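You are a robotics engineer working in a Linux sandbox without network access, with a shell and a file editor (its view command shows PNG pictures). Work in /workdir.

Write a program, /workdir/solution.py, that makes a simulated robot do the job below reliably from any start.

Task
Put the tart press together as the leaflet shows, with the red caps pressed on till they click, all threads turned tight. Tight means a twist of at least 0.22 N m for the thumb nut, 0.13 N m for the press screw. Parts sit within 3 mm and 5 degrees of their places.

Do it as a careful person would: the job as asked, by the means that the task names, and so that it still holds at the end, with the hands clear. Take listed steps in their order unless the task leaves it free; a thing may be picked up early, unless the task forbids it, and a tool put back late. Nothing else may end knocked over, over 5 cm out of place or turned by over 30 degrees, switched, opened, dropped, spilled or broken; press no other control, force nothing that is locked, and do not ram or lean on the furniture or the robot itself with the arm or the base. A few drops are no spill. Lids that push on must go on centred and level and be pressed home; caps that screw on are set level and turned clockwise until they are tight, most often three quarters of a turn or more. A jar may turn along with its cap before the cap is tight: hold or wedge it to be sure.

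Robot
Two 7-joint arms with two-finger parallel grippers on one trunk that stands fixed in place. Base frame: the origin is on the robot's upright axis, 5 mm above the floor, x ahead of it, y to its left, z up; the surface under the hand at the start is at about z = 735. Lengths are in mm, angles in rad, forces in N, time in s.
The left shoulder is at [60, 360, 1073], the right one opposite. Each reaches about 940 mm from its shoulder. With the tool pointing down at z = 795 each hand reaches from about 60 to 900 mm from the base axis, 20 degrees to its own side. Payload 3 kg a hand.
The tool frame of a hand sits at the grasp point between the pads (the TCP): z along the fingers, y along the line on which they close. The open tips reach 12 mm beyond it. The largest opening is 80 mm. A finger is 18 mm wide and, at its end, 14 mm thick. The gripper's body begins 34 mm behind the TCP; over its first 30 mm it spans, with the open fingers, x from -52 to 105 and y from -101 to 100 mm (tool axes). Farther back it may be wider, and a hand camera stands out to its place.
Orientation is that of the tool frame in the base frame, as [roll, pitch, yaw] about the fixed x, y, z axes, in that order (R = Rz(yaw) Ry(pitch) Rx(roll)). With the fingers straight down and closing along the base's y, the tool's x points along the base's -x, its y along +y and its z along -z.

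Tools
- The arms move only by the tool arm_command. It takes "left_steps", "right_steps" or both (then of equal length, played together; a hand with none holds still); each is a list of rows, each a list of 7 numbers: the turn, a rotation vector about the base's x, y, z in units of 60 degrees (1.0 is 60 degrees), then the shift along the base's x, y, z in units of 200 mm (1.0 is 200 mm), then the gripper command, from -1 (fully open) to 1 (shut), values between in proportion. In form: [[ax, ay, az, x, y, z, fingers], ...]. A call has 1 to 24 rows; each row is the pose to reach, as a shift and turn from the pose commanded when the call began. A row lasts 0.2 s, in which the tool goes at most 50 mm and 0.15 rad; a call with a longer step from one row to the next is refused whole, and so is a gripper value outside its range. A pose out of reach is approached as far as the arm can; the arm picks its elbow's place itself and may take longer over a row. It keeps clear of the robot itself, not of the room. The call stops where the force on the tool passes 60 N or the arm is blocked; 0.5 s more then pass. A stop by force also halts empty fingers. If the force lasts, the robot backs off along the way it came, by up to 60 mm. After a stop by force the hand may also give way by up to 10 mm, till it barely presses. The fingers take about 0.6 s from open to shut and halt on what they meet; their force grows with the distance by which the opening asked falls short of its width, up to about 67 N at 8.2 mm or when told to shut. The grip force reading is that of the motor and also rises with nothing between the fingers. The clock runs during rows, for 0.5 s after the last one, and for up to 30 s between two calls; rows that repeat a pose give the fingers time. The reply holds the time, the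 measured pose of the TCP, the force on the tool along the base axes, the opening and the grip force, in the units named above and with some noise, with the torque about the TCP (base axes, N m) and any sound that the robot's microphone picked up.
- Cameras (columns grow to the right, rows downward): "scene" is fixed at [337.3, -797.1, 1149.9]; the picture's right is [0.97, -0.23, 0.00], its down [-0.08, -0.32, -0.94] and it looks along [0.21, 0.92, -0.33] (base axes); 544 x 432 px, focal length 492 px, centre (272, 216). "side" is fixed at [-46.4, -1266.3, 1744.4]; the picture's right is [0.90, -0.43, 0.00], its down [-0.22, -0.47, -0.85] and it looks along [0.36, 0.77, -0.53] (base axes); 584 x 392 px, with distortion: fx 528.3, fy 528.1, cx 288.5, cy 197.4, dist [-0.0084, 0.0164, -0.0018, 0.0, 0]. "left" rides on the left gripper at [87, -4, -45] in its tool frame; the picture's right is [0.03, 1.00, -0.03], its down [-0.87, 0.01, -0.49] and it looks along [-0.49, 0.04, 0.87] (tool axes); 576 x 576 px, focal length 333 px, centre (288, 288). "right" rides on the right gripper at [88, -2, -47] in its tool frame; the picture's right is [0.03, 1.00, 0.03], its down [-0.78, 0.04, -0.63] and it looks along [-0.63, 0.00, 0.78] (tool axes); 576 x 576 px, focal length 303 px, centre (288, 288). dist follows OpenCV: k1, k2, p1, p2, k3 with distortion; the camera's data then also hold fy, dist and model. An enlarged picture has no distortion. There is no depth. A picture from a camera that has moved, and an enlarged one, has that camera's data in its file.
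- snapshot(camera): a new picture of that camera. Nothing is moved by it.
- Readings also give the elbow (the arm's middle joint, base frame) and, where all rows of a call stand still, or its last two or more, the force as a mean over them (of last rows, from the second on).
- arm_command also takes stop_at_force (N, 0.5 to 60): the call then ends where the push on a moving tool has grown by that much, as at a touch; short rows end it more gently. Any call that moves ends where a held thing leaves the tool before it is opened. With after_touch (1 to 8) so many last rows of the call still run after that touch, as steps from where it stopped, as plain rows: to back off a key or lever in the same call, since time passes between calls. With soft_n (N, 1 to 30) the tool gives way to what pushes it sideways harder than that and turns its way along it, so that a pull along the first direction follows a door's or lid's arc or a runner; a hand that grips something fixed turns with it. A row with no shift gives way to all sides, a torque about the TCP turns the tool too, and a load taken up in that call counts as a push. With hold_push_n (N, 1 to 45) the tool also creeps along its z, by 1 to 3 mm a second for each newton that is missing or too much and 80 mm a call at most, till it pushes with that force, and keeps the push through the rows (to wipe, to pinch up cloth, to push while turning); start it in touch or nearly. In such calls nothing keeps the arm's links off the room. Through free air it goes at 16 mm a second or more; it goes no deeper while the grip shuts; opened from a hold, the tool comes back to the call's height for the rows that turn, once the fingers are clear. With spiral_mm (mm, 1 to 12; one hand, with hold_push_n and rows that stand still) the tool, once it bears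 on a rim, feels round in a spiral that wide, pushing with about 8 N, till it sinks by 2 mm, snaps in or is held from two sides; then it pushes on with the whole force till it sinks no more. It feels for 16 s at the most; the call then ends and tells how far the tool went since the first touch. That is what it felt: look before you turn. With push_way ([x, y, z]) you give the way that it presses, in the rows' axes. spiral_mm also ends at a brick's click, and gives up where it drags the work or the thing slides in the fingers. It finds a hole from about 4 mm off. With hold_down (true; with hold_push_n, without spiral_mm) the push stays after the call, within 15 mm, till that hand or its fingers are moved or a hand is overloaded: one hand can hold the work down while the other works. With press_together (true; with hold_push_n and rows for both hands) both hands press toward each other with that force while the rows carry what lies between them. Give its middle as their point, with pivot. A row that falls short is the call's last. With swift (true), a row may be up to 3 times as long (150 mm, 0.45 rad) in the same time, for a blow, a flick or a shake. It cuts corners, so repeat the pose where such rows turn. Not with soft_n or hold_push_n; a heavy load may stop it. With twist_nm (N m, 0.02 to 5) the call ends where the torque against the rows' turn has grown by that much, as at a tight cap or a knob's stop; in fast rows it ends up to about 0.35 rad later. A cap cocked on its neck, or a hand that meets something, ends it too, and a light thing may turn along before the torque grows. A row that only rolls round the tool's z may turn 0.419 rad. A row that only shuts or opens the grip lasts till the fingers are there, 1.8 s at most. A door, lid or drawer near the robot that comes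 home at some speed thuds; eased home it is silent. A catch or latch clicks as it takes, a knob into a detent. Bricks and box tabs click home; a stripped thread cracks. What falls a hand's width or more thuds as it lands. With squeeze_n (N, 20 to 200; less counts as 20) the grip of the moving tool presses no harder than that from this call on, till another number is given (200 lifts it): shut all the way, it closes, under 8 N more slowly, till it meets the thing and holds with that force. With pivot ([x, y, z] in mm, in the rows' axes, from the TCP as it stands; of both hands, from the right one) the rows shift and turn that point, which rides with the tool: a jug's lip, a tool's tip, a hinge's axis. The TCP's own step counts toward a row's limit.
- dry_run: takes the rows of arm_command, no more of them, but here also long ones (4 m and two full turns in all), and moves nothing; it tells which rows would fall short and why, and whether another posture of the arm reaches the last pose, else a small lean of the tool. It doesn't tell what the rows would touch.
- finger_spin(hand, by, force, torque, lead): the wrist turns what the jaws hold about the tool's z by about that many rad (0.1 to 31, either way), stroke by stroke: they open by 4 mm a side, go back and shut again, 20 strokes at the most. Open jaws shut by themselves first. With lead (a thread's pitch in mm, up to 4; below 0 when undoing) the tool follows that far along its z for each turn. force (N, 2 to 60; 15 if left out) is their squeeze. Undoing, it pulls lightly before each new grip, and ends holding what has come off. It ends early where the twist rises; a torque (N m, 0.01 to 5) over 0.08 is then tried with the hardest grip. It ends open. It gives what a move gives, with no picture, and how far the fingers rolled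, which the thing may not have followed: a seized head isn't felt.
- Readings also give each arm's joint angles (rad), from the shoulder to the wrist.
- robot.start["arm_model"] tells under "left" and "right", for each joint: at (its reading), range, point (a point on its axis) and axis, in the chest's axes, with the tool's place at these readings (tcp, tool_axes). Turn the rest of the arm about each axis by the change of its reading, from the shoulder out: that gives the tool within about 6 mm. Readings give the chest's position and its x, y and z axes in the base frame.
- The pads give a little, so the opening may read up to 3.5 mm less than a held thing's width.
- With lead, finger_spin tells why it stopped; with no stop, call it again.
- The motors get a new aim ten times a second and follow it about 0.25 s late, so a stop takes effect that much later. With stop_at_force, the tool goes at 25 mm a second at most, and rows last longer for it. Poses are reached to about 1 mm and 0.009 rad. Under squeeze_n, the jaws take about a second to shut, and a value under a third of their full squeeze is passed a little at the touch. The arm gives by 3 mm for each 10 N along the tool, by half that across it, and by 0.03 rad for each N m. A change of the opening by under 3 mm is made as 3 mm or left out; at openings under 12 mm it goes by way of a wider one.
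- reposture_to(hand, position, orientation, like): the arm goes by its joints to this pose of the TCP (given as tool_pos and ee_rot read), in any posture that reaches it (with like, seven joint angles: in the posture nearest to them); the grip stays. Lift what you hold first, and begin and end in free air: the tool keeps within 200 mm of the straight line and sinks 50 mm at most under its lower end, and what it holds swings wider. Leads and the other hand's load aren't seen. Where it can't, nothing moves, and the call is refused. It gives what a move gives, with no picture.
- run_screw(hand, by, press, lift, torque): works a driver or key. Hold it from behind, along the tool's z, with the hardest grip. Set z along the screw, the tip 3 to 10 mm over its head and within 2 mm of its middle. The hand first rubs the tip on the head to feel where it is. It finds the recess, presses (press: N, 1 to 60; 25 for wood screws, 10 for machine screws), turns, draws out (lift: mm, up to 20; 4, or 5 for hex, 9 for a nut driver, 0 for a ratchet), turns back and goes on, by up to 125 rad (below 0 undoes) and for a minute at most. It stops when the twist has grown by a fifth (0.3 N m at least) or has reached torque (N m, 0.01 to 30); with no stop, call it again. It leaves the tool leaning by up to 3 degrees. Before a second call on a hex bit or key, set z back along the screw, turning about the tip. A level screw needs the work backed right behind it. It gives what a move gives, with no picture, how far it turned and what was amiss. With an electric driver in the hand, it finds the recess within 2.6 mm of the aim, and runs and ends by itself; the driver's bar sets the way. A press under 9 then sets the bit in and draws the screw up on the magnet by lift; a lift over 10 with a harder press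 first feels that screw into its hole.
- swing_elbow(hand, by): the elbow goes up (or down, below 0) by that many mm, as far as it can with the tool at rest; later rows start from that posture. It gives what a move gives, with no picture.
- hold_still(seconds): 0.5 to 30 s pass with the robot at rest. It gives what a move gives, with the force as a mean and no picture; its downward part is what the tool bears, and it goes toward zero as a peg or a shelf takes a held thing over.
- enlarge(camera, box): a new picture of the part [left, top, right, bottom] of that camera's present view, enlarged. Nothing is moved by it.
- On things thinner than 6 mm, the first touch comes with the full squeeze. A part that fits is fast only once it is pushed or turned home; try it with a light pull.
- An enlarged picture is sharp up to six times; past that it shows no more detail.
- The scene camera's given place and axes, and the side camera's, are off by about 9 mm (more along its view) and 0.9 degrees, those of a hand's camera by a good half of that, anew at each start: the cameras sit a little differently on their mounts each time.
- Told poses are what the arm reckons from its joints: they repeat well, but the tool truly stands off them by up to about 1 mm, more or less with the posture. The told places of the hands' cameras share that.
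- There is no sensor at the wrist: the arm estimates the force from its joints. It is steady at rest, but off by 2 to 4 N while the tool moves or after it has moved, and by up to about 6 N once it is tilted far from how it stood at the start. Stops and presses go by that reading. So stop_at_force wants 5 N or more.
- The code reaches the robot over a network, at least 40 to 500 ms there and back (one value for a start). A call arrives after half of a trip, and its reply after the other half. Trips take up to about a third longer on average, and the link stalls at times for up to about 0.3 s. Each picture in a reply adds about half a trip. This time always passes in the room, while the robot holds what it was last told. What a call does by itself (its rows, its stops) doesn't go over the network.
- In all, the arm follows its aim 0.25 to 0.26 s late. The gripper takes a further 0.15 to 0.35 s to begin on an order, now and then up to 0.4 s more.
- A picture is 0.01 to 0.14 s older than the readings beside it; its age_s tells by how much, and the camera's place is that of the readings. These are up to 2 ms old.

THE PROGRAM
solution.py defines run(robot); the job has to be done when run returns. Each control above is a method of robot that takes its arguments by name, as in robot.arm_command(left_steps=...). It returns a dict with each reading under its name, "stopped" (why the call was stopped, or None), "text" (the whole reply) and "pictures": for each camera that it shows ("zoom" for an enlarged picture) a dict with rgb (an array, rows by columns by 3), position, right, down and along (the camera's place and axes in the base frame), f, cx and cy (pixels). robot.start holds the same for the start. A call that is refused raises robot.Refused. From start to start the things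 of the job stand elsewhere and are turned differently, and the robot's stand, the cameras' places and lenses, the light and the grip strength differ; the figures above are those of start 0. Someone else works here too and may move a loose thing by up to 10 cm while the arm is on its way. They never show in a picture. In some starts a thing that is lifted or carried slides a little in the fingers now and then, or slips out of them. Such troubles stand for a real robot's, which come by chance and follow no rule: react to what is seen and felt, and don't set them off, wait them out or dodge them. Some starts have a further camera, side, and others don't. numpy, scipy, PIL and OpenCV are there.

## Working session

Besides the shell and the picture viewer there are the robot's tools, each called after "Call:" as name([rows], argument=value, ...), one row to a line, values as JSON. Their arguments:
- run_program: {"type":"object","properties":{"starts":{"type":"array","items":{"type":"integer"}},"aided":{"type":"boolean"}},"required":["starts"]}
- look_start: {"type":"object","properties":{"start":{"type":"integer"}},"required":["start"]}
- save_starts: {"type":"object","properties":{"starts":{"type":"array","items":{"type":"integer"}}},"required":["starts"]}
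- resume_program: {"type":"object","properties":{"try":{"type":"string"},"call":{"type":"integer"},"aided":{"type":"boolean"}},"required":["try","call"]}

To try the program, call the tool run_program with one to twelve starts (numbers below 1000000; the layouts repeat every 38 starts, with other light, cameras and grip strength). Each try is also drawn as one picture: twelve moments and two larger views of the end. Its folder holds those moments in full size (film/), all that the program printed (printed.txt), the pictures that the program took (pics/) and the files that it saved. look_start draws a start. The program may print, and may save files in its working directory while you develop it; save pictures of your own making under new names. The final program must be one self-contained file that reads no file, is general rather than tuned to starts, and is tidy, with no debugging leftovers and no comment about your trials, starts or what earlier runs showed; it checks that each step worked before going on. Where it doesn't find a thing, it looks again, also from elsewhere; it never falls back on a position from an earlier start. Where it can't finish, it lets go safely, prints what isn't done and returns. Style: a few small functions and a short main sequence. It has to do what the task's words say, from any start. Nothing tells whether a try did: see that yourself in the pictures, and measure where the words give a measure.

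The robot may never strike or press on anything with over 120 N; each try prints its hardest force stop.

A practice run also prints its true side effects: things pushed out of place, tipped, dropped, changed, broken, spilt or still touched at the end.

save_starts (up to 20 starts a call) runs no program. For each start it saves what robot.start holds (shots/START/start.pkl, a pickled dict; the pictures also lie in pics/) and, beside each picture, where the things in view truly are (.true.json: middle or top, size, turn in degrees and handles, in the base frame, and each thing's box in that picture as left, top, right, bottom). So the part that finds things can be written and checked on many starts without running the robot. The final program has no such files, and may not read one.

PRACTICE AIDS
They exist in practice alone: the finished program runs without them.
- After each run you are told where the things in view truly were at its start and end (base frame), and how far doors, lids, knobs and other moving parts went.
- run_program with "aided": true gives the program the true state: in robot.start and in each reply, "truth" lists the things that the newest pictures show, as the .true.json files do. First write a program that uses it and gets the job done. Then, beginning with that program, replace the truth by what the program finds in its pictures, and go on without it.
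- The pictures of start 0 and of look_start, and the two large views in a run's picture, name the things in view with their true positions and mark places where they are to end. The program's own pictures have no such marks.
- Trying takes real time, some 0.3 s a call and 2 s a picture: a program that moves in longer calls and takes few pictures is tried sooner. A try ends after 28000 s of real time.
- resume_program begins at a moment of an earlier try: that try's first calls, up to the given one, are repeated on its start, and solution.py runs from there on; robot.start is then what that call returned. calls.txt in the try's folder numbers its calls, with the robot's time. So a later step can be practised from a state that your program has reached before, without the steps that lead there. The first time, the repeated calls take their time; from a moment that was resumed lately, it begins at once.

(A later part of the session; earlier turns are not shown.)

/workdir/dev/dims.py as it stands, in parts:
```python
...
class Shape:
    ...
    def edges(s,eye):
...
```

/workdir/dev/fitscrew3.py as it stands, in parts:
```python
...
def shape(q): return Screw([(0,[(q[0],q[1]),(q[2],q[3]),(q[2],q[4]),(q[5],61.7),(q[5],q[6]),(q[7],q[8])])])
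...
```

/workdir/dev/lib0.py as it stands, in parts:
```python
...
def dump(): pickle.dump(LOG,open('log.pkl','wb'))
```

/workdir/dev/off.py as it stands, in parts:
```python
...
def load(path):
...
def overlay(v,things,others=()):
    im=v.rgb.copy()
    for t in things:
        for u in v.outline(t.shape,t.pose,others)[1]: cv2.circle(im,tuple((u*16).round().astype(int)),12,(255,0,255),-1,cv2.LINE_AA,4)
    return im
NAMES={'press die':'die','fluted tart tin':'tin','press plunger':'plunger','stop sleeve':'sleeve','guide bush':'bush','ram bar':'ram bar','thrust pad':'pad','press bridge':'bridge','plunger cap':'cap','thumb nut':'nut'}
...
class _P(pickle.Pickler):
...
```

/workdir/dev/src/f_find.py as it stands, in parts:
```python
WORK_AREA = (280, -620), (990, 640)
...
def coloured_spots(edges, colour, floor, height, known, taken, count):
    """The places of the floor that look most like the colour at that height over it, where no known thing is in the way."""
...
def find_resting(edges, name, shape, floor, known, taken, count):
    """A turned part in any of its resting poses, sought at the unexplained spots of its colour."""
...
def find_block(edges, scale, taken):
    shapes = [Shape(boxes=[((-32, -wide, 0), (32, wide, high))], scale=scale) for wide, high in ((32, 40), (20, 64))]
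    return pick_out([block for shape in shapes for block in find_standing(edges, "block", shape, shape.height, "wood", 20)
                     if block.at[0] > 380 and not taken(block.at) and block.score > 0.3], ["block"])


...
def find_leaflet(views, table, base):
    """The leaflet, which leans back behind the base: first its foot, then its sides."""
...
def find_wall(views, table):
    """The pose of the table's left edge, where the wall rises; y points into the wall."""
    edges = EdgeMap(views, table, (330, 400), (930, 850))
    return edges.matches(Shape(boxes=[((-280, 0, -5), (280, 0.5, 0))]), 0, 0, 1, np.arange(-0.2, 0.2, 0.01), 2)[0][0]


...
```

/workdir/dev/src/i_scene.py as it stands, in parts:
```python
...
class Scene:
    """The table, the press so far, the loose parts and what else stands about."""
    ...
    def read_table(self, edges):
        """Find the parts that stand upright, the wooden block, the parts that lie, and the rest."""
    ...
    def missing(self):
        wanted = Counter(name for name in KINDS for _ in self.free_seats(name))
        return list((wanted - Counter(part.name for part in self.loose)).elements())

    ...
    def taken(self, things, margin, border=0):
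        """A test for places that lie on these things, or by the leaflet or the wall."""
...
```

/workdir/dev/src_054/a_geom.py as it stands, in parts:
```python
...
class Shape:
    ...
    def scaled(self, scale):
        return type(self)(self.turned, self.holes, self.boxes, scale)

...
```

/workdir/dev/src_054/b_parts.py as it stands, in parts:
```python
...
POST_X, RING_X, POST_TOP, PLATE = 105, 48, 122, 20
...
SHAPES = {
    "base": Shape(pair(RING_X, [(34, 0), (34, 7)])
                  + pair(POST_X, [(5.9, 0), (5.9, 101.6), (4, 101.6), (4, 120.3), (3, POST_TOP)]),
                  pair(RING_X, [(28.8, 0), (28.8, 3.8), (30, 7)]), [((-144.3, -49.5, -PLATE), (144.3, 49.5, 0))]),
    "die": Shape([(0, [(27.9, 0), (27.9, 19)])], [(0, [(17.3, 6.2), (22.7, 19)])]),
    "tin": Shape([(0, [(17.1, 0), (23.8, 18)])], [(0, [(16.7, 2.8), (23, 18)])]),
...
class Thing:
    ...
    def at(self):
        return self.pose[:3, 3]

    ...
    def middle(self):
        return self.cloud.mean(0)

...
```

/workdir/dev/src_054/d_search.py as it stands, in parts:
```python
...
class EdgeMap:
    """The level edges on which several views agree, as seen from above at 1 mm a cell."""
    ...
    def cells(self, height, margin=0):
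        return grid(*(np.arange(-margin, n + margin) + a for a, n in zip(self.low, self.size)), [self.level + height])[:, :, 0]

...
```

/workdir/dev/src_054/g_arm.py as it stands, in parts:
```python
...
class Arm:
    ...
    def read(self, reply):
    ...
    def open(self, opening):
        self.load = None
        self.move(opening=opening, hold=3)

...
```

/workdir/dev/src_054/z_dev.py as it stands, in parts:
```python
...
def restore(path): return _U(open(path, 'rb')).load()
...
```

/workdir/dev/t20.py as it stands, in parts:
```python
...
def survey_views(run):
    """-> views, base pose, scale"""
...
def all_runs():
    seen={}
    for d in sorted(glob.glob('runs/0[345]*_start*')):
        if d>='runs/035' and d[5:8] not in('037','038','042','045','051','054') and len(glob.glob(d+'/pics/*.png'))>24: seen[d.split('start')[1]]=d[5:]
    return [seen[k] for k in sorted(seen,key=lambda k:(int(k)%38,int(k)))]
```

```bash
cd /workdir && mkdir -p dev/sc && cat > dev/t21.py <<'E'
# re-read every stored survey, check against the truth of its layout, save scene in dev/sc
exec(open('/workdir/dev/t20.py').read())
for run in (all_runs()[int(sys.argv[1])::2] if sys.argv[1].isdigit() else sys.argv[1:]):
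    st=int(run.split('start')[1]); V,pose,scale=survey_views(run)
    robot=types.SimpleNamespace(start=pickle.load(open(f'shots/{st%38}/start.pkl','rb')))
    s=Scene.__new__(Scene); s.arms=[Arm(robot,x) for x in('left','right')]
    for a in s.arms: a.robot=None; a.pose=a.aim=a.rest
    s.loose,s.placed,s.scale,s.snags,s.pending,s.mounted=[],[],scale,[],None,{}
    s.shapes={n:h.scaled(scale) for n,h in SHAPES.items()}; s.base=Thing('base',s.shapes['base'],pose); s.table=pose[2,3]-PLATE*scale
    _best=best; got=[]
    best=lambda f:(got.append(_best(f)),got[-1])[1]
    s.leaflet=t=find_leaflet(V,s.table,s.base); best=_best; s.wall=find_wall(V,s.table)
    o=[g.score for g in got if abs((inv(t.pose)@g.pose)[0,3])>20]
    s.read_table(EdgeMap(V,s.table,*WORK_AREA)); _P(open(f'dev/sc/{st}.pkl','wb')).dump(s)
    T={}
    for f in glob.glob(f'shots/{st%38}/pics/*.true.json'):
        d=json.load(open(f))
        for x in (d if isinstance(d,list) else d['things']):
            if x['name'] in NAMES: T[tuple(x['centre'])]=NAMES[x['name']]
    bad=[(n,c[:2]) for c,n in T.items() if not any(p.name==n and norm(p.at[:2]-c[:2])<7 for p in s.loose)]
    sw=[p for p in s.loose if p.name=='screw']
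    print(run,'leaf',t.at[:2].round(),f'r{t.shape.radius:.0f} {t.score:.2f}/{max(o,default=0):.2f}','min',f"{min(p.score for p in s.loose):.2f}",'screw',*((sw[0].middle[:2].round(),f'{sw[0].score:.2f}') if sw else ''),'block',[c.at[:2].round().tolist() for c in s.clutter if c.name=='block'],'missing',s.missing(),'bad',bad,flush=True)
E
head -c 400 shots/0/pics/000_scene.true.json; (OMP_NUM_THREADS=1 python3 dev/t21.py 0 > /tmp/p0.txt 2>&1 &) ; OMP_NUM_THREADS=1 python3 dev/t21.py 1 > /tmp/p1.txt 2>&1; while pgrep -f t21.py\ 0 >/dev/null && [ $(wc -l < /tmp/p0.txt) -lt 35 ] && ! grep -q Error /tmp/p0.txt; do sleep 5; done; paste -d'\n' /tmp/p0.txt /tmp/p1.txt
```

```text
{"time_s": 0.0, "things": [{"name": "press die", "centre": [605.0, 419.0, 744.0], "size": [52.0, 52.0, 18.0], "yaw": -105.0, "tilt": 0, "foot_top_z": [735.0, 752.0], "box": [247, 208, 267, 221]}, {"name": "fluted tart tin", "centre": [374.0, -148.0, 743.0], "size": [46.0, 45.0, 17.0], "yaw": -85.0, "tilt": 0, "foot_top_z": [735.0, 751.0], "box": [172, 330, 203, 354]}, {"name": "press plunger", "ce
Still running in the background as job /tmp/bash_jobs.1000/eae4a376f8b8 (pid 18433).
```

```bash
cd /workdir; for i in $(seq 110); do [ -f /tmp/bash_jobs.1000/eae4a376f8b8/rc ] && break; sleep 5; done; wc -l /tmp/p0.txt /tmp/p1.txt; head -3 /tmp/p0.txt
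```

```text
  35 /tmp/p0.txt
  34 /tmp/p1.txt
  69 total
041_start0 leaf [857.  26.] r197 1.06/0.00 min 1.06 screw [ 538. -211.] 1.74 block [[707.0, -285.0]] missing [] bad []
044_start2 leaf [853.  50.] r208 1.11/0.00 min 1.08 screw [ 522. -340.] 1.57 block [[690.0, -243.0]] missing [] bad []
035_start4 leaf [808. 208.] r220 1.14/0.61 min 0.85 screw [558. -21.] 1.72 block [[630.0, -98.0]] missing [] bad []
```

```bash
cd /workdir; paste -d'\n' /tmp/p0.txt /tmp/p1.txt | sed 's/ missing \[\]//; s/ bad \[\]//; s/\.0,/,/; s/\.0\]/]/; s/^0.._start//; s/[][]//g; s/\. / /g; s/  */ /g'; (for n in $(seq 0 2 37); do echo dev/sc/$n.pkl; done | OMP_NUM_THREADS=1 xargs python3 dev/tplan.py > /tmp/q0.txt 2>&1 &); (for n in $(seq 1 2 37); do echo dev/sc/$n.pkl; done | OMP_NUM_THREADS=1 xargs python3 dev/tplan.py > /tmp/q1.txt 2>&1 &)
```

```text
0 leaf 857 26 r197 1.06/0.00 min 1.06 screw 538 -211 1.74 block 707, -285
1 leaf 819 51 r218 1.16/0.68 min 1.04 screw 652 -389 1.83 block 672, -322
2 leaf 853 50 r208 1.11/0.00 min 1.08 screw 522 -340 1.57 block 690, -243
3 leaf 877 44 r220 1.24/0.00 min 0.92 screw 674 -105 1.83 block 714, -232
4 leaf 808 208 r220 1.14/0.61 min 0.85 screw 558 -21 1.72 block 630, -98
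42 leaf 806 212 r223 1.09/0.00 min 0.85 screw 555 -22 1.81 block 629, -98
5 leaf 880 3 r229 1.08/0.00 min 0.96 screw 620 -310 1.76 block 758, -295
6 leaf 882 40 r214 1.14/0.00 min 1.12 screw 833 -383 1.87 block 721, -351
7 leaf 860 -5 r216 1.14/0.58 min 1.11 screw 851 -318 1.92 block 624, -345
45 leaf 858 -5 r216 1.20/0.62 min 1.11 screw 849 -319 1.88 block 629, -350
8 leaf 807 -70 r227 1.27/0.69 min 1.03 screw 638 -102 1.62 block 633, -446
46 leaf 808 -66 r225 1.18/0.57 min 1.10 screw 637 -101 1.41 block 633, -444
9 leaf 881 -10 r197 1.06/0.49 min 1.02 screw 582 -265 1.84 block 737, -345
47 leaf 878 -12 r195 1.14/0.00 min 1.12 screw 580 -268 1.68 block 735, -344
10 leaf 857 39 r212 1.29/0.60 min 1.17 screw 520 -287 1.85 block 623, -305
11 leaf 906 100 r199 1.23/0.00 min 1.05 screw 842 -245 1.93 block 694, -254
49 leaf 906 100 r199 1.15/0.00 min 1.12 screw 840 -246 1.87 block 694, -253
12 leaf 836 -75 r214 1.15/0.00 min 1.10 screw 701 -454 1.69 block 622, -430
50 leaf 837 -77 r216 1.03/0.00 min 1.07 screw 705 -452 1.80 block 620, -430
13 leaf 828 -40 r210 1.20/0.00 min 1.01 screw 796 -307 1.88 block 631, -404
51 leaf 827 -40 r210 1.18/0.00 min 1.07 screw 794 -306 1.83 block 631, -403
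14 leaf 843 12 r208 1.15/0.00 min 0.95 screw 414 -294 1.94 block 596, -327
52 leaf 842 10 r206 1.15/0.00 min 1.00 screw 403 -302 1.65 block 593, -326
15 leaf 817 32 r199 1.19/0.00 min 1.02 screw 442 -320 1.60 block 633, -339
53 leaf 818 27 r197 1.11/0.00 min 0.98 screw 444 -309 1.70 block 635, -337
16 leaf 840 71 r225 1.23/0.00 min 0.94 screw 716 -98 1.72 block 675, -228
54 leaf 840 75 r227 1.26/0.00 min 1.00 screw 717 -96 1.91 block 675, -229
17 leaf 841 93 r206 1.18/0.71 min 1.04 screw 617 -200 1.90 block 628, -309
55 leaf 840 93 r206 1.15/0.00 min 1.00 screw 616 -199 1.58 block 625, -309
18 leaf 831 -57 r227 1.19/0.00 min 1.04 screw 579 -247 1.79 block 606, -415
56 leaf 831 -51 r227 1.07/0.00 min 0.99 screw 582 -232 1.79 block 607, -415
19 leaf 855 81 r195 1.22/0.59 min 0.98 screw 669 -27 1.78 block 682, -291
57 leaf 855 80 r195 1.08/0.57 min 0.92 screw 669 -31 1.84 block 683, -291
20 leaf 875 60 r223 1.21/0.64 min 1.02 screw 616 -140 1.84 block 629, -265
58 leaf 875 61 r223 1.27/0.00 min 1.06 screw 616 -139 1.67 block 630, -264
21 leaf 853 -41 r225 1.29/0.66 min 1.02 screw 569 -309 1.66 block 634, -413
59 leaf 853 -41 r225 1.21/0.60 min 1.02 screw 569 -308 1.85 block 636, -411
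22 leaf 876 -14 r206 1.21/0.00 min 0.99 screw 581 -346 1.74 block 718, -332
60 leaf 876 -14 r206 1.12/0.00 min 1.02 screw 582 -347 1.80 block 718, -333
23 leaf 825 -17 r199 1.18/0.52 min 1.15 screw 752 -217 1.83 block 642, -338
61 leaf 825 -17 r199 1.15/0.50 min 1.14 screw 753 -217 1.84 block 642, -336
24 leaf 831 -16 r210 1.12/0.00 min 0.97 screw 564 -410 1.90 block 646, -333
62 leaf 832 -15 r208 1.05/0.00 min 0.94 screw 565 -413 1.88 block 644, -333
25 leaf 860 81 r206 1.11/0.00 min 0.87 screw 698 -171 1.78 block 718, -275
63 leaf 860 82 r206 1.30/0.00 min 0.86 screw 698 -172 1.89 block 717, -277
26 leaf 935 -12 r199 1.25/0.00 min 1.09 screw 608 -392 1.80 block 678, -380
27 leaf 852 103 r229 1.32/0.00 min 0.99 screw 585 -201 1.72 block 685, -231
65 leaf 852 103 r229 1.16/0.00 min 1.06 screw 588 -200 1.72 block 686, -232
28 leaf 884 47 r197 1.23/0.00 min 1.04 screw block 746, -245 missing 'screw'
104 leaf 884 46 r195 1.04/0.61 min 1.05 screw block 745, -245 missing 'screw'
29 leaf 805 -22 r214 1.20/0.55 min 1.12 screw 656 -175 1.86 block 643, -353
105 leaf 805 -22 r214 1.14/0.46 min 0.92 screw 653 -175 1.62 block 643, -354
30 leaf 878 105 r199 1.11/0.59 min 0.86 screw 521 -186 1.85 block 621, -284
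106 leaf 877 104 r199 1.08/0.65 min 0.89 screw 521 -185 1.89 block 620, -284
31 leaf 879 41 r218 1.26/0.00 min 1.02 screw 885 -268 1.74 block 700, -364
107 leaf 880 43 r220 1.21/0.00 min 1.01 screw 885 -268 1.72 block 700, -365
32 leaf 901 16 r216 1.28/0.00 min 1.03 screw 949 -272 1.88 block 679, -368
70 leaf 902 16 r220 1.33/0.00 min 1.04 screw 948 -270 1.78 block 680, -369
108 leaf 901 16 r218 1.37/0.00 min 1.00 screw 950 -273 1.86 block 679, -370
33 leaf 811 102 r218 1.23/0.80 min 1.07 screw 581 -121 1.90 block 656, -289
109 leaf 812 103 r220 1.31/0.80 min 1.12 screw 580 -119 1.71 block 657, -287
34 leaf 800 138 r201 1.15/0.71 min 1.14 screw 746 -161 1.86 block 585, -124
110 leaf 799 139 r201 1.18/0.69 min 1.11 screw 745 -161 1.70 block 584, -127
35 leaf 818 164 r197 1.01/0.00 min 0.85 screw 662 -34 1.80 block 581, -239
111 leaf 818 164 r197 1.14/0.00 min 1.02 screw 661 -34 1.89 block 580, -239
36 leaf 892 -71 r201 1.19/0.59 min 1.05 screw 608 -376 1.62 block 674, -416
112 leaf 894 -72 r201 1.02/0.61 min 0.97 screw 645 -379 1.75 block 673, -416
37 leaf 861 144 r197 1.08/0.00 min 1.05 screw 611 -196 1.83 block 751, -307
113 leaf 861 142 r195 1.05/0.00 min 1.10 screw 612 -194 1.93 block 750, -307
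```

```bash
cd /workdir; for i in $(seq 114); do pgrep -f "python3 dev/tplan" >/dev/null || break; [ $(cat /tmp/q0.txt /tmp/q1.txt | wc -l) -ge 38 ] && break; sleep 5; done; paste -d'\n' /tmp/q0.txt /tmp/q1.txt | sed 's/dev.sc.//; s/.pkl//; s/([^)]*)//g' | cut -c1-200
```

```text
0: tin:move155 plu:move350 ram:drag98 nut:move353 scr:move240 79s
1: ram bar:c8 cap:move312 nut:move261 scr:move475 40s
2: tin:move567 bri:drag81 46s
3: die:move332 ram:drag90 bus:move213 cap:move354 pad:move230 nut:move532 scr:move278 84s
4: die:move365 tin:move424 ram:push15 ram:push180 bus:move335 cap:move310 bri:drag39 nut:move248 161s
5: sle:move630 ram:push30 cap:move297 pad:move150 bri:drag57 76s
6: die:move336 ram:push47 scr:move563 56s
7: bri:drag60 nut:move190 scr:move537 53s
8: die:move176 ram:push120 bus:move441 bri:push180 nut:move273 scr:move244 129s
9: die:move584 ram:drag13 bri:push165 nut:move275 70s

11: sle:move421 cap:move237 bri:drag15 scr:move492 51s

13: tin:move179 tin:move209 plu:move199 ram:push15 cap:move409 bri:push30 nut:move329 scr:move517 129s
```

```bash
cd /workdir; for i in $(seq 400); do pgrep -f "^python3 dev/tplan" >/dev/null || break; sleep 5; done; cat /tmp/q0.txt /tmp/q1.txt | sed 's/dev.sc.//; s/.pkl//; s/([^)]*)//g' | sort -n | tail -n +10 | cut -c1-200
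```

```text
9: die:move584 ram:drag13 bri:push165 nut:move275 70s
10: ram:push150 bus:move236 cap:move250 nut:move108 nut:move100 scr:move307 232s
11: sle:move421 cap:move237 bri:drag15 scr:move492 51s
12: ram:push15 cap:move210 pad:move341 bri:push180 89s
13: tin:move179 tin:move209 plu:move199 ram:push15 cap:move409 bri:push30 nut:move329 scr:move517 129s
15: die:move73 ram:push30 bri:drag60 nut:move333 114s
17: ram:push150 cap:move222 bri:push15 scr:move318 106s
19: ram:drag30 bri:drag12 nut:move333 scr:move256 121s
```

```bash
cd /workdir; for i in $(seq 110); do [ $(cat /tmp/q0.txt /tmp/q1.txt | wc -l) -ge 38 ] && break; sleep 5; done; ps aux | grep "tplan" | grep -v grep | wc -l; cat /tmp/q0.txt /tmp/q1.txt | sed 's/dev.sc.//; s/.pkl//; s/([^)]*)//g' | sort -n | awk '$1+0>=14 || $1+0==0' | cut -c1-200
```

```text
0
                                     ~~~~~~~~~~~~~~~~~~~~~~~~~~~~~~~~~~~~~^^^
    out.append; part=[p for p in sc.loose if p.name==name][0]; j=Job
  File "/workdir/dev/tplan.py", line 12, in <module>
0: tin:move155 plu:move350 ram:drag98 nut:move353 scr:move240 79s
IndexError: list index out of range
Traceback :
14: tin:move171 ram:push195 cap:move237 bri:push30 nut:move285 91s
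15: die:move73 ram:push30 bri:drag60 nut:move333 114s
16: ram:push15 bri:push45 nut:move188 scr:move323 91s
17: ram:push150 cap:move222 bri:push15 scr:move318 106s
18: die:move178 cap:move160 bri:push45 scr:move318 48s
19: ram:drag30 bri:drag12 nut:move333 scr:move256 121s
20: plu:move304 ram:push180 bri:push30 scr:move241 91s
21: die:move258 ram:push15 bush:c9 cap:move226 bri:drag62 nut:move95 scr:move346 132s
22: die:move335 ram:drag62 cap:move179 59s
23: ram:push180 cap:move137 pad:move192 scr:move441 100s
24: tin:move292 plu:move536 ram:push62 cap:move227 bri:push45 screw:c9 116s
25: sle:move537 bus:move271 bri:push30 scr:move336 51s
26: ram:push31 cap:move608 bri:push15 bri:push32 bri:drag102 nut:move246 scr:move440 82s
27: tin:move455 bri:move319 nut:move292 scr:move261 73s
29: bus:move273 cap:move440 bri:drag45 61s
31: bri:drag58 nut:move235 65s
33: ram:push150 bush:c12 bri:push30 nut:move253 82s
35: die:move352 sle:move440 ram:push120 ram:drag87 pad:move174 bri:drag17 scr:move284 95s
37: tin:move216 plu:move349 ram:drag34 cap:move235 pad:move231 bri:push30 scr:move278 142s
```

```bash
cd /workdir; (OMP_NUM_THREADS=1 python3 dev/tplan.py dev/sc/{30,32,34,36}.pkl > /tmp/q0.txt 2>&1 &); cat > dev/t16.py <<'E'
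exec(open('/workdir/dev/t20.py').read())
rows=[]
for run in ('050_start28','055_start104'):
    V,pose,scale=survey_views(run); s=restore(f"dev/sc/{run.split('start')[1]}.pkl"); edges=EdgeMap(V,s.table,*WORK_AREA)
    known=[s.base,*s.loose]; known+=find_block(edges,s.scale,s.taken(known,12)); taken=s.taken(known,5)
    print([p[:2].round().tolist() for p in coloured_spots(edges,'black',edges.cells(0)[::3,::3],20,known,taken,14)])
    F=sorted(find_resting(edges,'screw',s.shapes['screw'],edges.cells(0)[::3,::3],known,taken,12),key=lambda p:-p.score)
    for p in F[:4]: print(p.middle,round(p.score,2),taken(p.cloud).mean())
    rows.append(np.hstack([overlay(V[i],F[:1]) for i in (7,8,9)]))
cv2.imwrite('/tmp/a.png',np.vstack(rows)[...,::-1])
E
OMP_NUM_THREADS=1 timeout 400 python3 dev/t16.py; for i in $(seq 70); do [ $(cat /tmp/q0.txt | wc -l) -ge 4 ] && break; sleep 5; done; sed 's/dev.sc.//; s/.pkl//; s/([^)]*)//g' /tmp/q0.txt
```

```text
[[988.0, 583.0], [784.0, -290.0], [670.0, 70.0], [817.0, -311.0], [892.0, -5.0], [691.0, -467.0], [595.0, -467.0], [565.0, -2.0], [325.0, -512.0], [679.0, -53.0], [313.0, -365.0], [316.0, -401.0], [559.0, 64.0], [556.0, 94.0]]
[1013.13  568.35  763.11] 1.39 0.18452380952380953
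[1012.74  573.64  763.11] 1.3 0.1988095238095238
[660.86  55.07 763.11] 1.16 0.7595238095238095
[1011.    596.17  761.12] 1.14 0.8107142857142857
[[988.0, 583.0], [784.0, -290.0], [823.0, -341.0], [892.0, -5.0], [877.0, 178.0], [688.0, -464.0], [670.0, 67.0], [988.0, -605.0], [952.0, -584.0], [883.0, 103.0], [667.0, 106.0], [595.0, -467.0], [664.0, 136.0], [622.0, -620.0]]
[1009.32  599.24  761.13] 1.12 0.830952380952381
[1013.88  572.8   763.12] 1.03 0.19047619047619047
[1012.83  575.62  763.12] 0.93 0.2011904761904762
[657.04  91.58 763.12] 0.88 0.7571428571428571
30: plu:move655 sle:move427 ram:push30 bri:push150 scr:move219 89s
32: tin:move410 plu:move366 ram:push30 bri:drag34 scr:drag55 scr:move539 63s
34: die:move458 ram:push15 bus:move258 bri:push195 nut:move268 120s
36: tin:move346 ram bar:c9 nut:move181 scr:move419 57s
```

View /tmp/a.png

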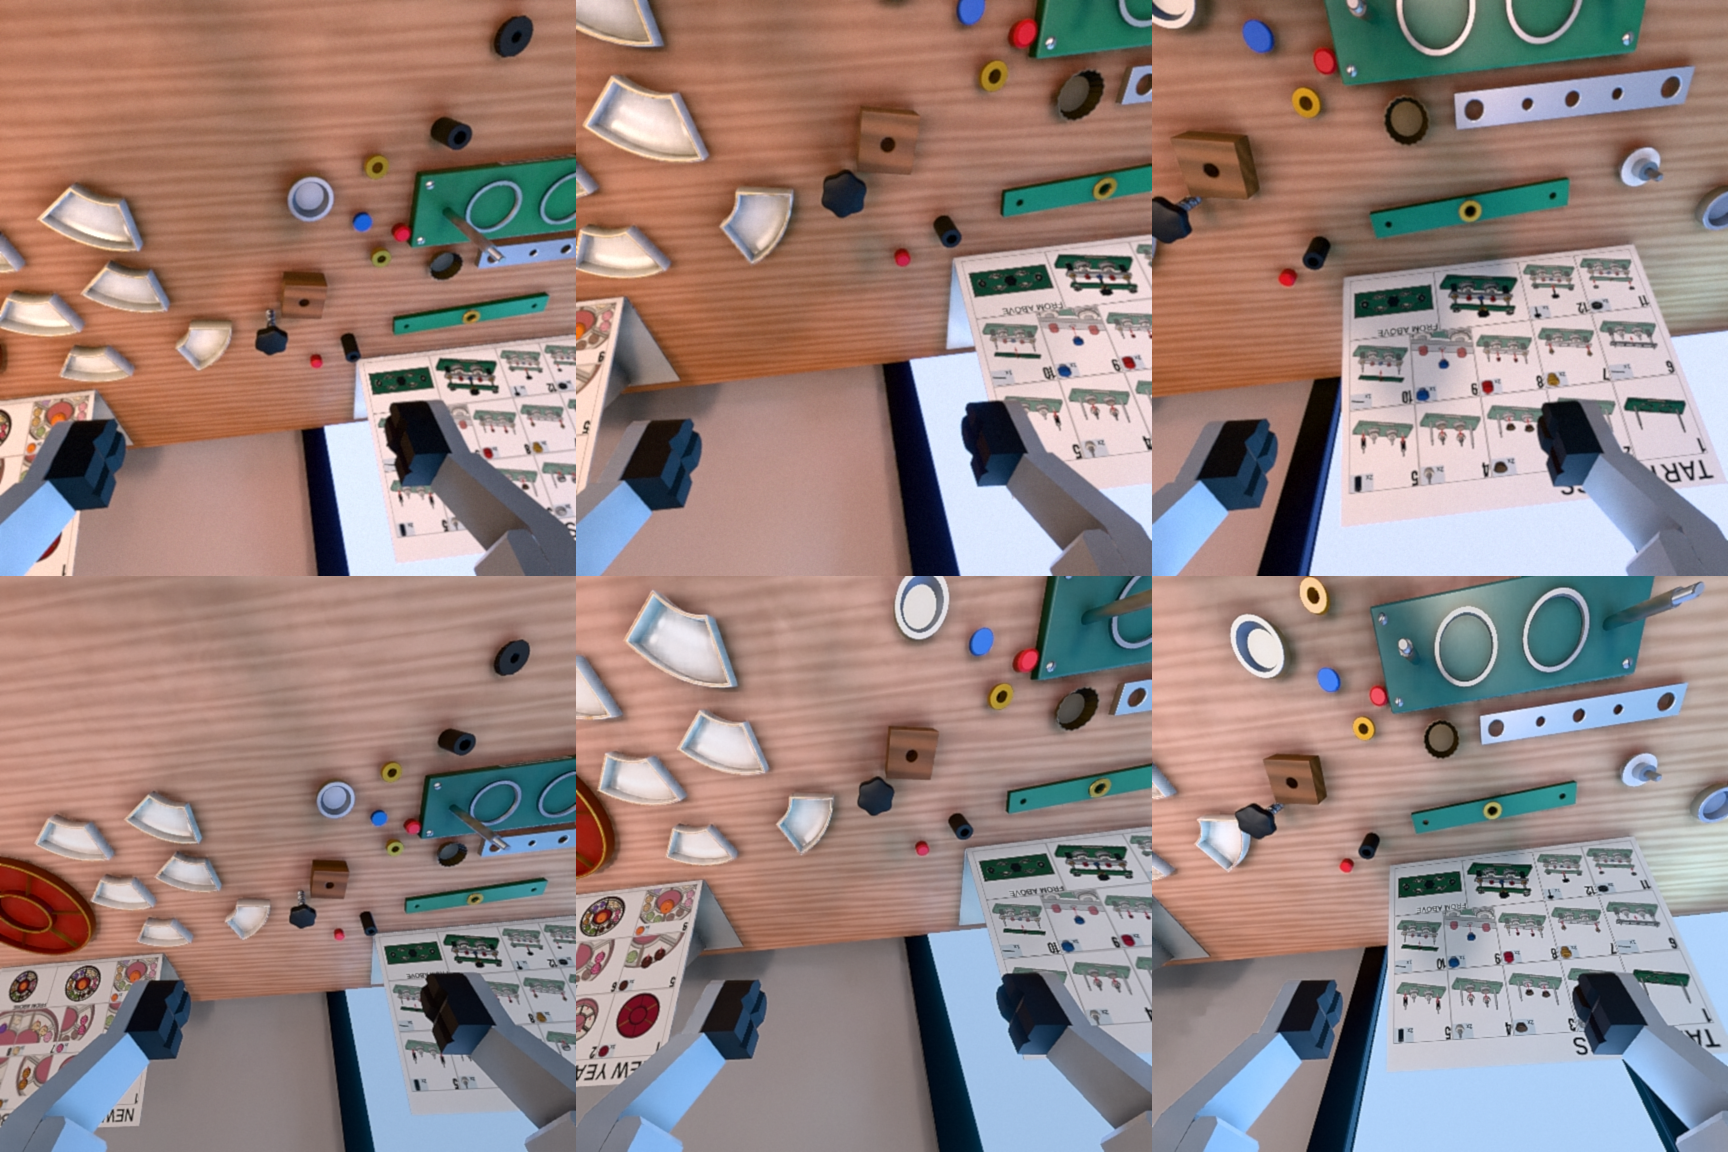

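```bash
cd /workdir && ls dev dev/src && cat dev/build.sh && wc -l dev/src/* solution.py && cmp solution.py dev/final_054.py && diff -r dev/src dev/src_054
```

```text
dev:
ba.py
base0.npy
build.sh
cal.pkl
d1.py
d2.py
d3.py
d4.py
d5.py
d6.py
dims.py
dims2.py
drop10.pkl
drop7.pkl
drop8.pkl
drop9.pkl
e1.py
ed.py
ends.py
exp_drop.py
exp_drop2.py
exp_rake2.py
exp_survey.py
exp_turn.py
final_050.py
final_053.py
final_054.py
fitscrew.py
fitscrew2.py
fitscrew3.py
lib0.py
lp.py
mont.py
mount0.npy
n.sh
off.py
oldscenes
r.sh
replay.py
resume.txt
sc
scene0.pkl
scene1.pkl
scene10.pkl
scene11.pkl
scene12.pkl
scene13.pkl
scene14.pkl
scene15.pkl
scene16.pkl
scene17.pkl
scene18.pkl
scene19.pkl
scene2.pkl
scene20.pkl
scene21.pkl
scene22.pkl
scene23.pkl
scene24.pkl
scene25.pkl
scene26.pkl
scene27.pkl
scene3.pkl
scene4.pkl
scene5.pkl
scene6.pkl
scene7.pkl
scene8.pkl
scene9.pkl
src
src_029
src_032
src_034
src_036
src_039
src_040
src_041
src_043
src_044
src_046
src_049
src_050
src_053
src_054
sum.sh
t1.py
t10.py
t11.py
t12.py
t13.py
t14.py
t15.py
t16.py
t17.py
t18.py
t19.py
t2.py
t20.py
t21.py
t3.py
t3m.py
t4.py
t5.py
t6.py
t7.py
t8.py
t9.py
tplan.py

dev/src:
a_geom.py
b_parts.py
c_vision.py
d_search.py
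f_find.py
g_arm.py
h_calib.py
i_scene.py
j_plan.py
k_work.py
z_dev.py
#!/bin/bash
# dev build (hooks) by default; "final" strips the dev lines
cd /workdir
if [ "$1" = final ]; then cat dev/src/[a-y]*.py | grep -v '# dev$' > solution.py; else cat dev/src/*.py > solution.py; fi
python3 -c "import ast;ast.parse(open('/workdir/solution.py').read())" && wc -l solution.py
   196 dev/src/a_geom.py
    85 dev/src/b_parts.py
   151 dev/src/c_vision.py
    55 dev/src/d_search.py
   183 dev/src/f_find.py
   179 dev/src/g_arm.py
    52 dev/src/h_calib.py
   125 dev/src/i_scene.py
   327 dev/src/j_plan.py
   422 dev/src/k_work.py
    70 dev/src/z_dev.py
  1744 solution.py
  3589 total
diff -r dev/src/f_find.py dev/src_054/f_find.py
150,155c150,153
< def find_leaflet(views, table, base):
<     """The leaflet, which leans back behind the base: first its foot, then its sides."""
<     edges = EdgeMap(views, table, *np.rint(base.at[:2]) + [(150, -450), (350, 450)])
<     foot, card = (Shape(boxes=[((0, -212, low), (0.5, 212, high))]) for low, high in ((-5, 0), (0, 307)))
<     cards, found = [card.scaled(size) for size in spread(0.85, 1.2, 0.01)], []
<     for pose, merit in edges.matches(foot, 0, 2, 8, np.arange(-0.3, 0.3, 0.015), 2):
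---
> def find_leaflet(edges, scale):
>     foot, card = (Shape(boxes=[((0, -212, low), (0.5, 212, high))], scale=scale) for low, high in ((-5, 0), (0, 307)))
>     found = []
>     for pose, merit in edges.matches(foot, 0, 2, 25, np.arange(-0.3, 0.3, 0.015), 2):
157,158c155,156
<         near, shifts = nearest_views(views, apply(pose, card.cloud), 4), spread(-80, 80, 2)[:, None] * pose[:3, 1]
<         found.append(best(best_shift(Thing("leaflet", shape, pose), near, shifts, 3) for shape in cards))
---
>         views = nearest_views(edges.views, apply(pose, card.cloud), 4)
>         found.append(best_shift(Thing("leaflet", card, pose), views, spread(-60, 60, 2)[:, None] * pose[:3, 1], 3))
diff -r dev/src/i_scene.py dev/src_054/i_scene.py
23,24c23,25
<         self.wall, self.leaflet = find_wall(views, self.table), find_leaflet(views, self.table, self.base)
<         self.read_table(EdgeMap(views, self.table, *WORK_AREA))
---
>         edges = EdgeMap(views, self.table, *WORK_AREA)
>         self.wall, self.leaflet = find_wall(views, self.table), find_leaflet(edges, self.scale)
>         self.read_table(edges)
```

```bash
cd /workdir && cat dev/src/i_scene.py
```

```text
# ---------------------------------------------------------------- what is where

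class Scene:
    """The table, the press so far, the loose parts and what else stands about."""

    def __init__(self, arms):
        self.arms, self.loose, self.placed, self.clutter = arms, [], [], []
        self.pending = None         # the job whose part may be in its place, but is not yet known to be home
        self.mounted = {}           # by name, the job that set such a part in last
        self.snags = []             # poses of the hand at which a job went wrong
        views, bases = [], []
        for arm in arms:
            arm.swing(arm.rest)
        for arm in arms:
            views += survey(arm)
            bases.append(calibrate(arm, views[-len(SURVEY):]))
            arm.swing(arm.rest)
        *at, yaw, self.scale = np.mean(bases, 0)
        self.shapes = {name: shape.scaled(self.scale) for name, shape in SHAPES.items()}
        self.base = Thing("base", self.shapes["base"], frame(at, (0, 0, yaw)))
        self.table = at[2] - PLATE * self.scale
        self.first_images = [view.image for view in views]
        self.wall, self.leaflet = find_wall(views, self.table), find_leaflet(views, self.table, self.base)
        self.read_table(EdgeMap(views, self.table, *WORK_AREA))

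    def read_table(self, edges):
        """Find the parts that stand upright, the wooden block, the parts that lie, and the rest."""
        taken = self.taken([self.base], 3)
        self.loose = pick_out([part for name in list(KINDS)[:-1] for part in self.standing(edges, name)
                               if part.score > 0.6 and taken(part.cloud).mean() < 0.4], self.missing())
        known = [self.base, *self.loose]
        known += find_block(edges, self.scale, self.taken(known, 12))
        taken = self.taken(known, 5)
        self.loose += pick_out([part for name in set(self.missing()) if not self.shapes[name].boxes for part in
                                find_resting(edges, name, self.shapes[name], edges.cells(0)[::3, ::3], known, taken, 6)
                                if part.score > 1.4 and taken(part.cloud).mean() < 0.4], self.missing())
        self.read_clutter(edges)

    def read_clutter(self, edges):
        known = [self.base, *self.loose]
        self.clutter = find_block(edges, self.scale, self.taken(known, 12))
        self.clutter += find_dishes(edges, self.taken(known + self.clutter, 12))
        note('loose', len(self.loose), [(t.name[:3], int(t.at[0]), int(t.at[1]), t.score) for t in (self.clutter[:1] + self.loose[::-1])])  # dev

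    def missing(self):
        wanted = Counter(name for name in KINDS for _ in self.free_seats(name))
        return list((wanted - Counter(part.name for part in self.loose)).elements())

    def standing(self, edges, name, foot=0):
        return find_standing(edges, name, self.shapes[name], KINDS[name].rim * self.scale, KINDS[name].colour, 8, foot)

    def guesses(self, edges, name):
        """The likeliest places of a part that has gone astray, which may also lie on the base or a bar."""
        known = [part for part in self.press if part.name == name]
        known += [part for part in self.loose if not part.shape.boxes or KINDS[part.name].colour == KINDS[name].colour]
        taken = self.taken(known + self.clutter, 4, -20)
        if self.shapes[name].boxes:
            found = [part for foot in (0, 10, 20) for part in self.standing(edges, name, foot)]
        else:
            found = [*self.standing(edges, name),
                     *find_resting(edges, name, self.shapes[name], self.floor(edges.cells(0)[::3, ::3]), known, taken, 12)]
        return pick_out([part for part in found if taken(part.cloud).mean() < 0.4], [name] * 4)

    def floor(self, points):
        """The points, brought to the height of the table, or of the base or bar that is there."""
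        heights = np.full(points.shape[:-1], self.table)
        for thing in self.press + self.loose:
            for _, corner in thing.shape.boxes:
                over = (abs(apply(inv(thing.pose), points)) < corner)[..., :2].all(-1)
                heights = np.maximum(heights, over * (thing.at[2] + corner[2]))
        return np.concatenate([points[..., :2], heights[..., None]], -1)

    def sunk(self, part):
        """Whether the part would be inside the table, the base or a bar, and so cannot be there."""
        return np.mean((self.floor(part.cloud) - part.cloud)[:, 2] > 3) > 0.2

    def taken(self, things, margin, border=0):
        """A test for places that lie on these things, or by the leaflet or the wall."""
        def test(points):
            card = apply(inv(self.leaflet.pose), points)
            return ((tree.query(points[..., :2], distance_upper_bound=margin)[0] < margin)
                    | (card[..., 0] > -margin) & (abs(card[..., 1]) < self.leaflet.shape.radius + margin)
                    | (apply(inv(self.wall), points)[..., 1] > -25 - margin - border))

        tree = cKDTree(clouds(things)[:, :2])
        return test

    @property
    def press(self):
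        return [self.base] + [part.put(self.base.pose @ part.pose) for part in self.placed]

    def obstacles(self, but=None):
        return clouds(thing for thing in [self.leaflet, *self.clutter, *self.press, *self.loose] if thing is not but)

    def around(self, part):
        return [thing for thing in self.press + self.loose if thing is not part and cdist(thing.cloud, part.cloud).min() < 80]

    def other(self, arm):
        return self.arms[1 - self.arms.index(arm)]

    def width(self, part):
        return 2 * part.shape.radius if part.shape.boxes else KINDS[part.name].width * self.scale

    def is_upset(self, bar):
        return bar.shape is not self.shapes[bar.name]

    def seat(self, name, x):
        return self.base.pose @ frame(np.array([x, 0, KINDS[name].level]) * self.scale)

    def seat_for(self, job):
        name = job.part.name
        return min((self.seat(name, x) for x in KINDS[name].seats), key=lambda seat: norm(seat - job.place))

    def free_seats(self, name):
        return [x for x in KINDS[name].seats
                if not any(part.name == name and abs(part.at[0] - x) < 20 for part in self.placed)]

    def sight_base(self, view, others=()):
        """Take the base's place from this view, as the arm reckons it in its present posture."""
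        seen = refine(self.base, [view], (1, 1, 1, 0, 0, 0.005), (2, 1.2, 0.7), [*self.press[1:], *others])
        note('  base', seen.at - self.base.at, turn_of(seen.pose @ inv(self.base.pose))[2] * 1000, seen.score)  # dev
        if seen.score > 0.3:
            self.base = seen
```

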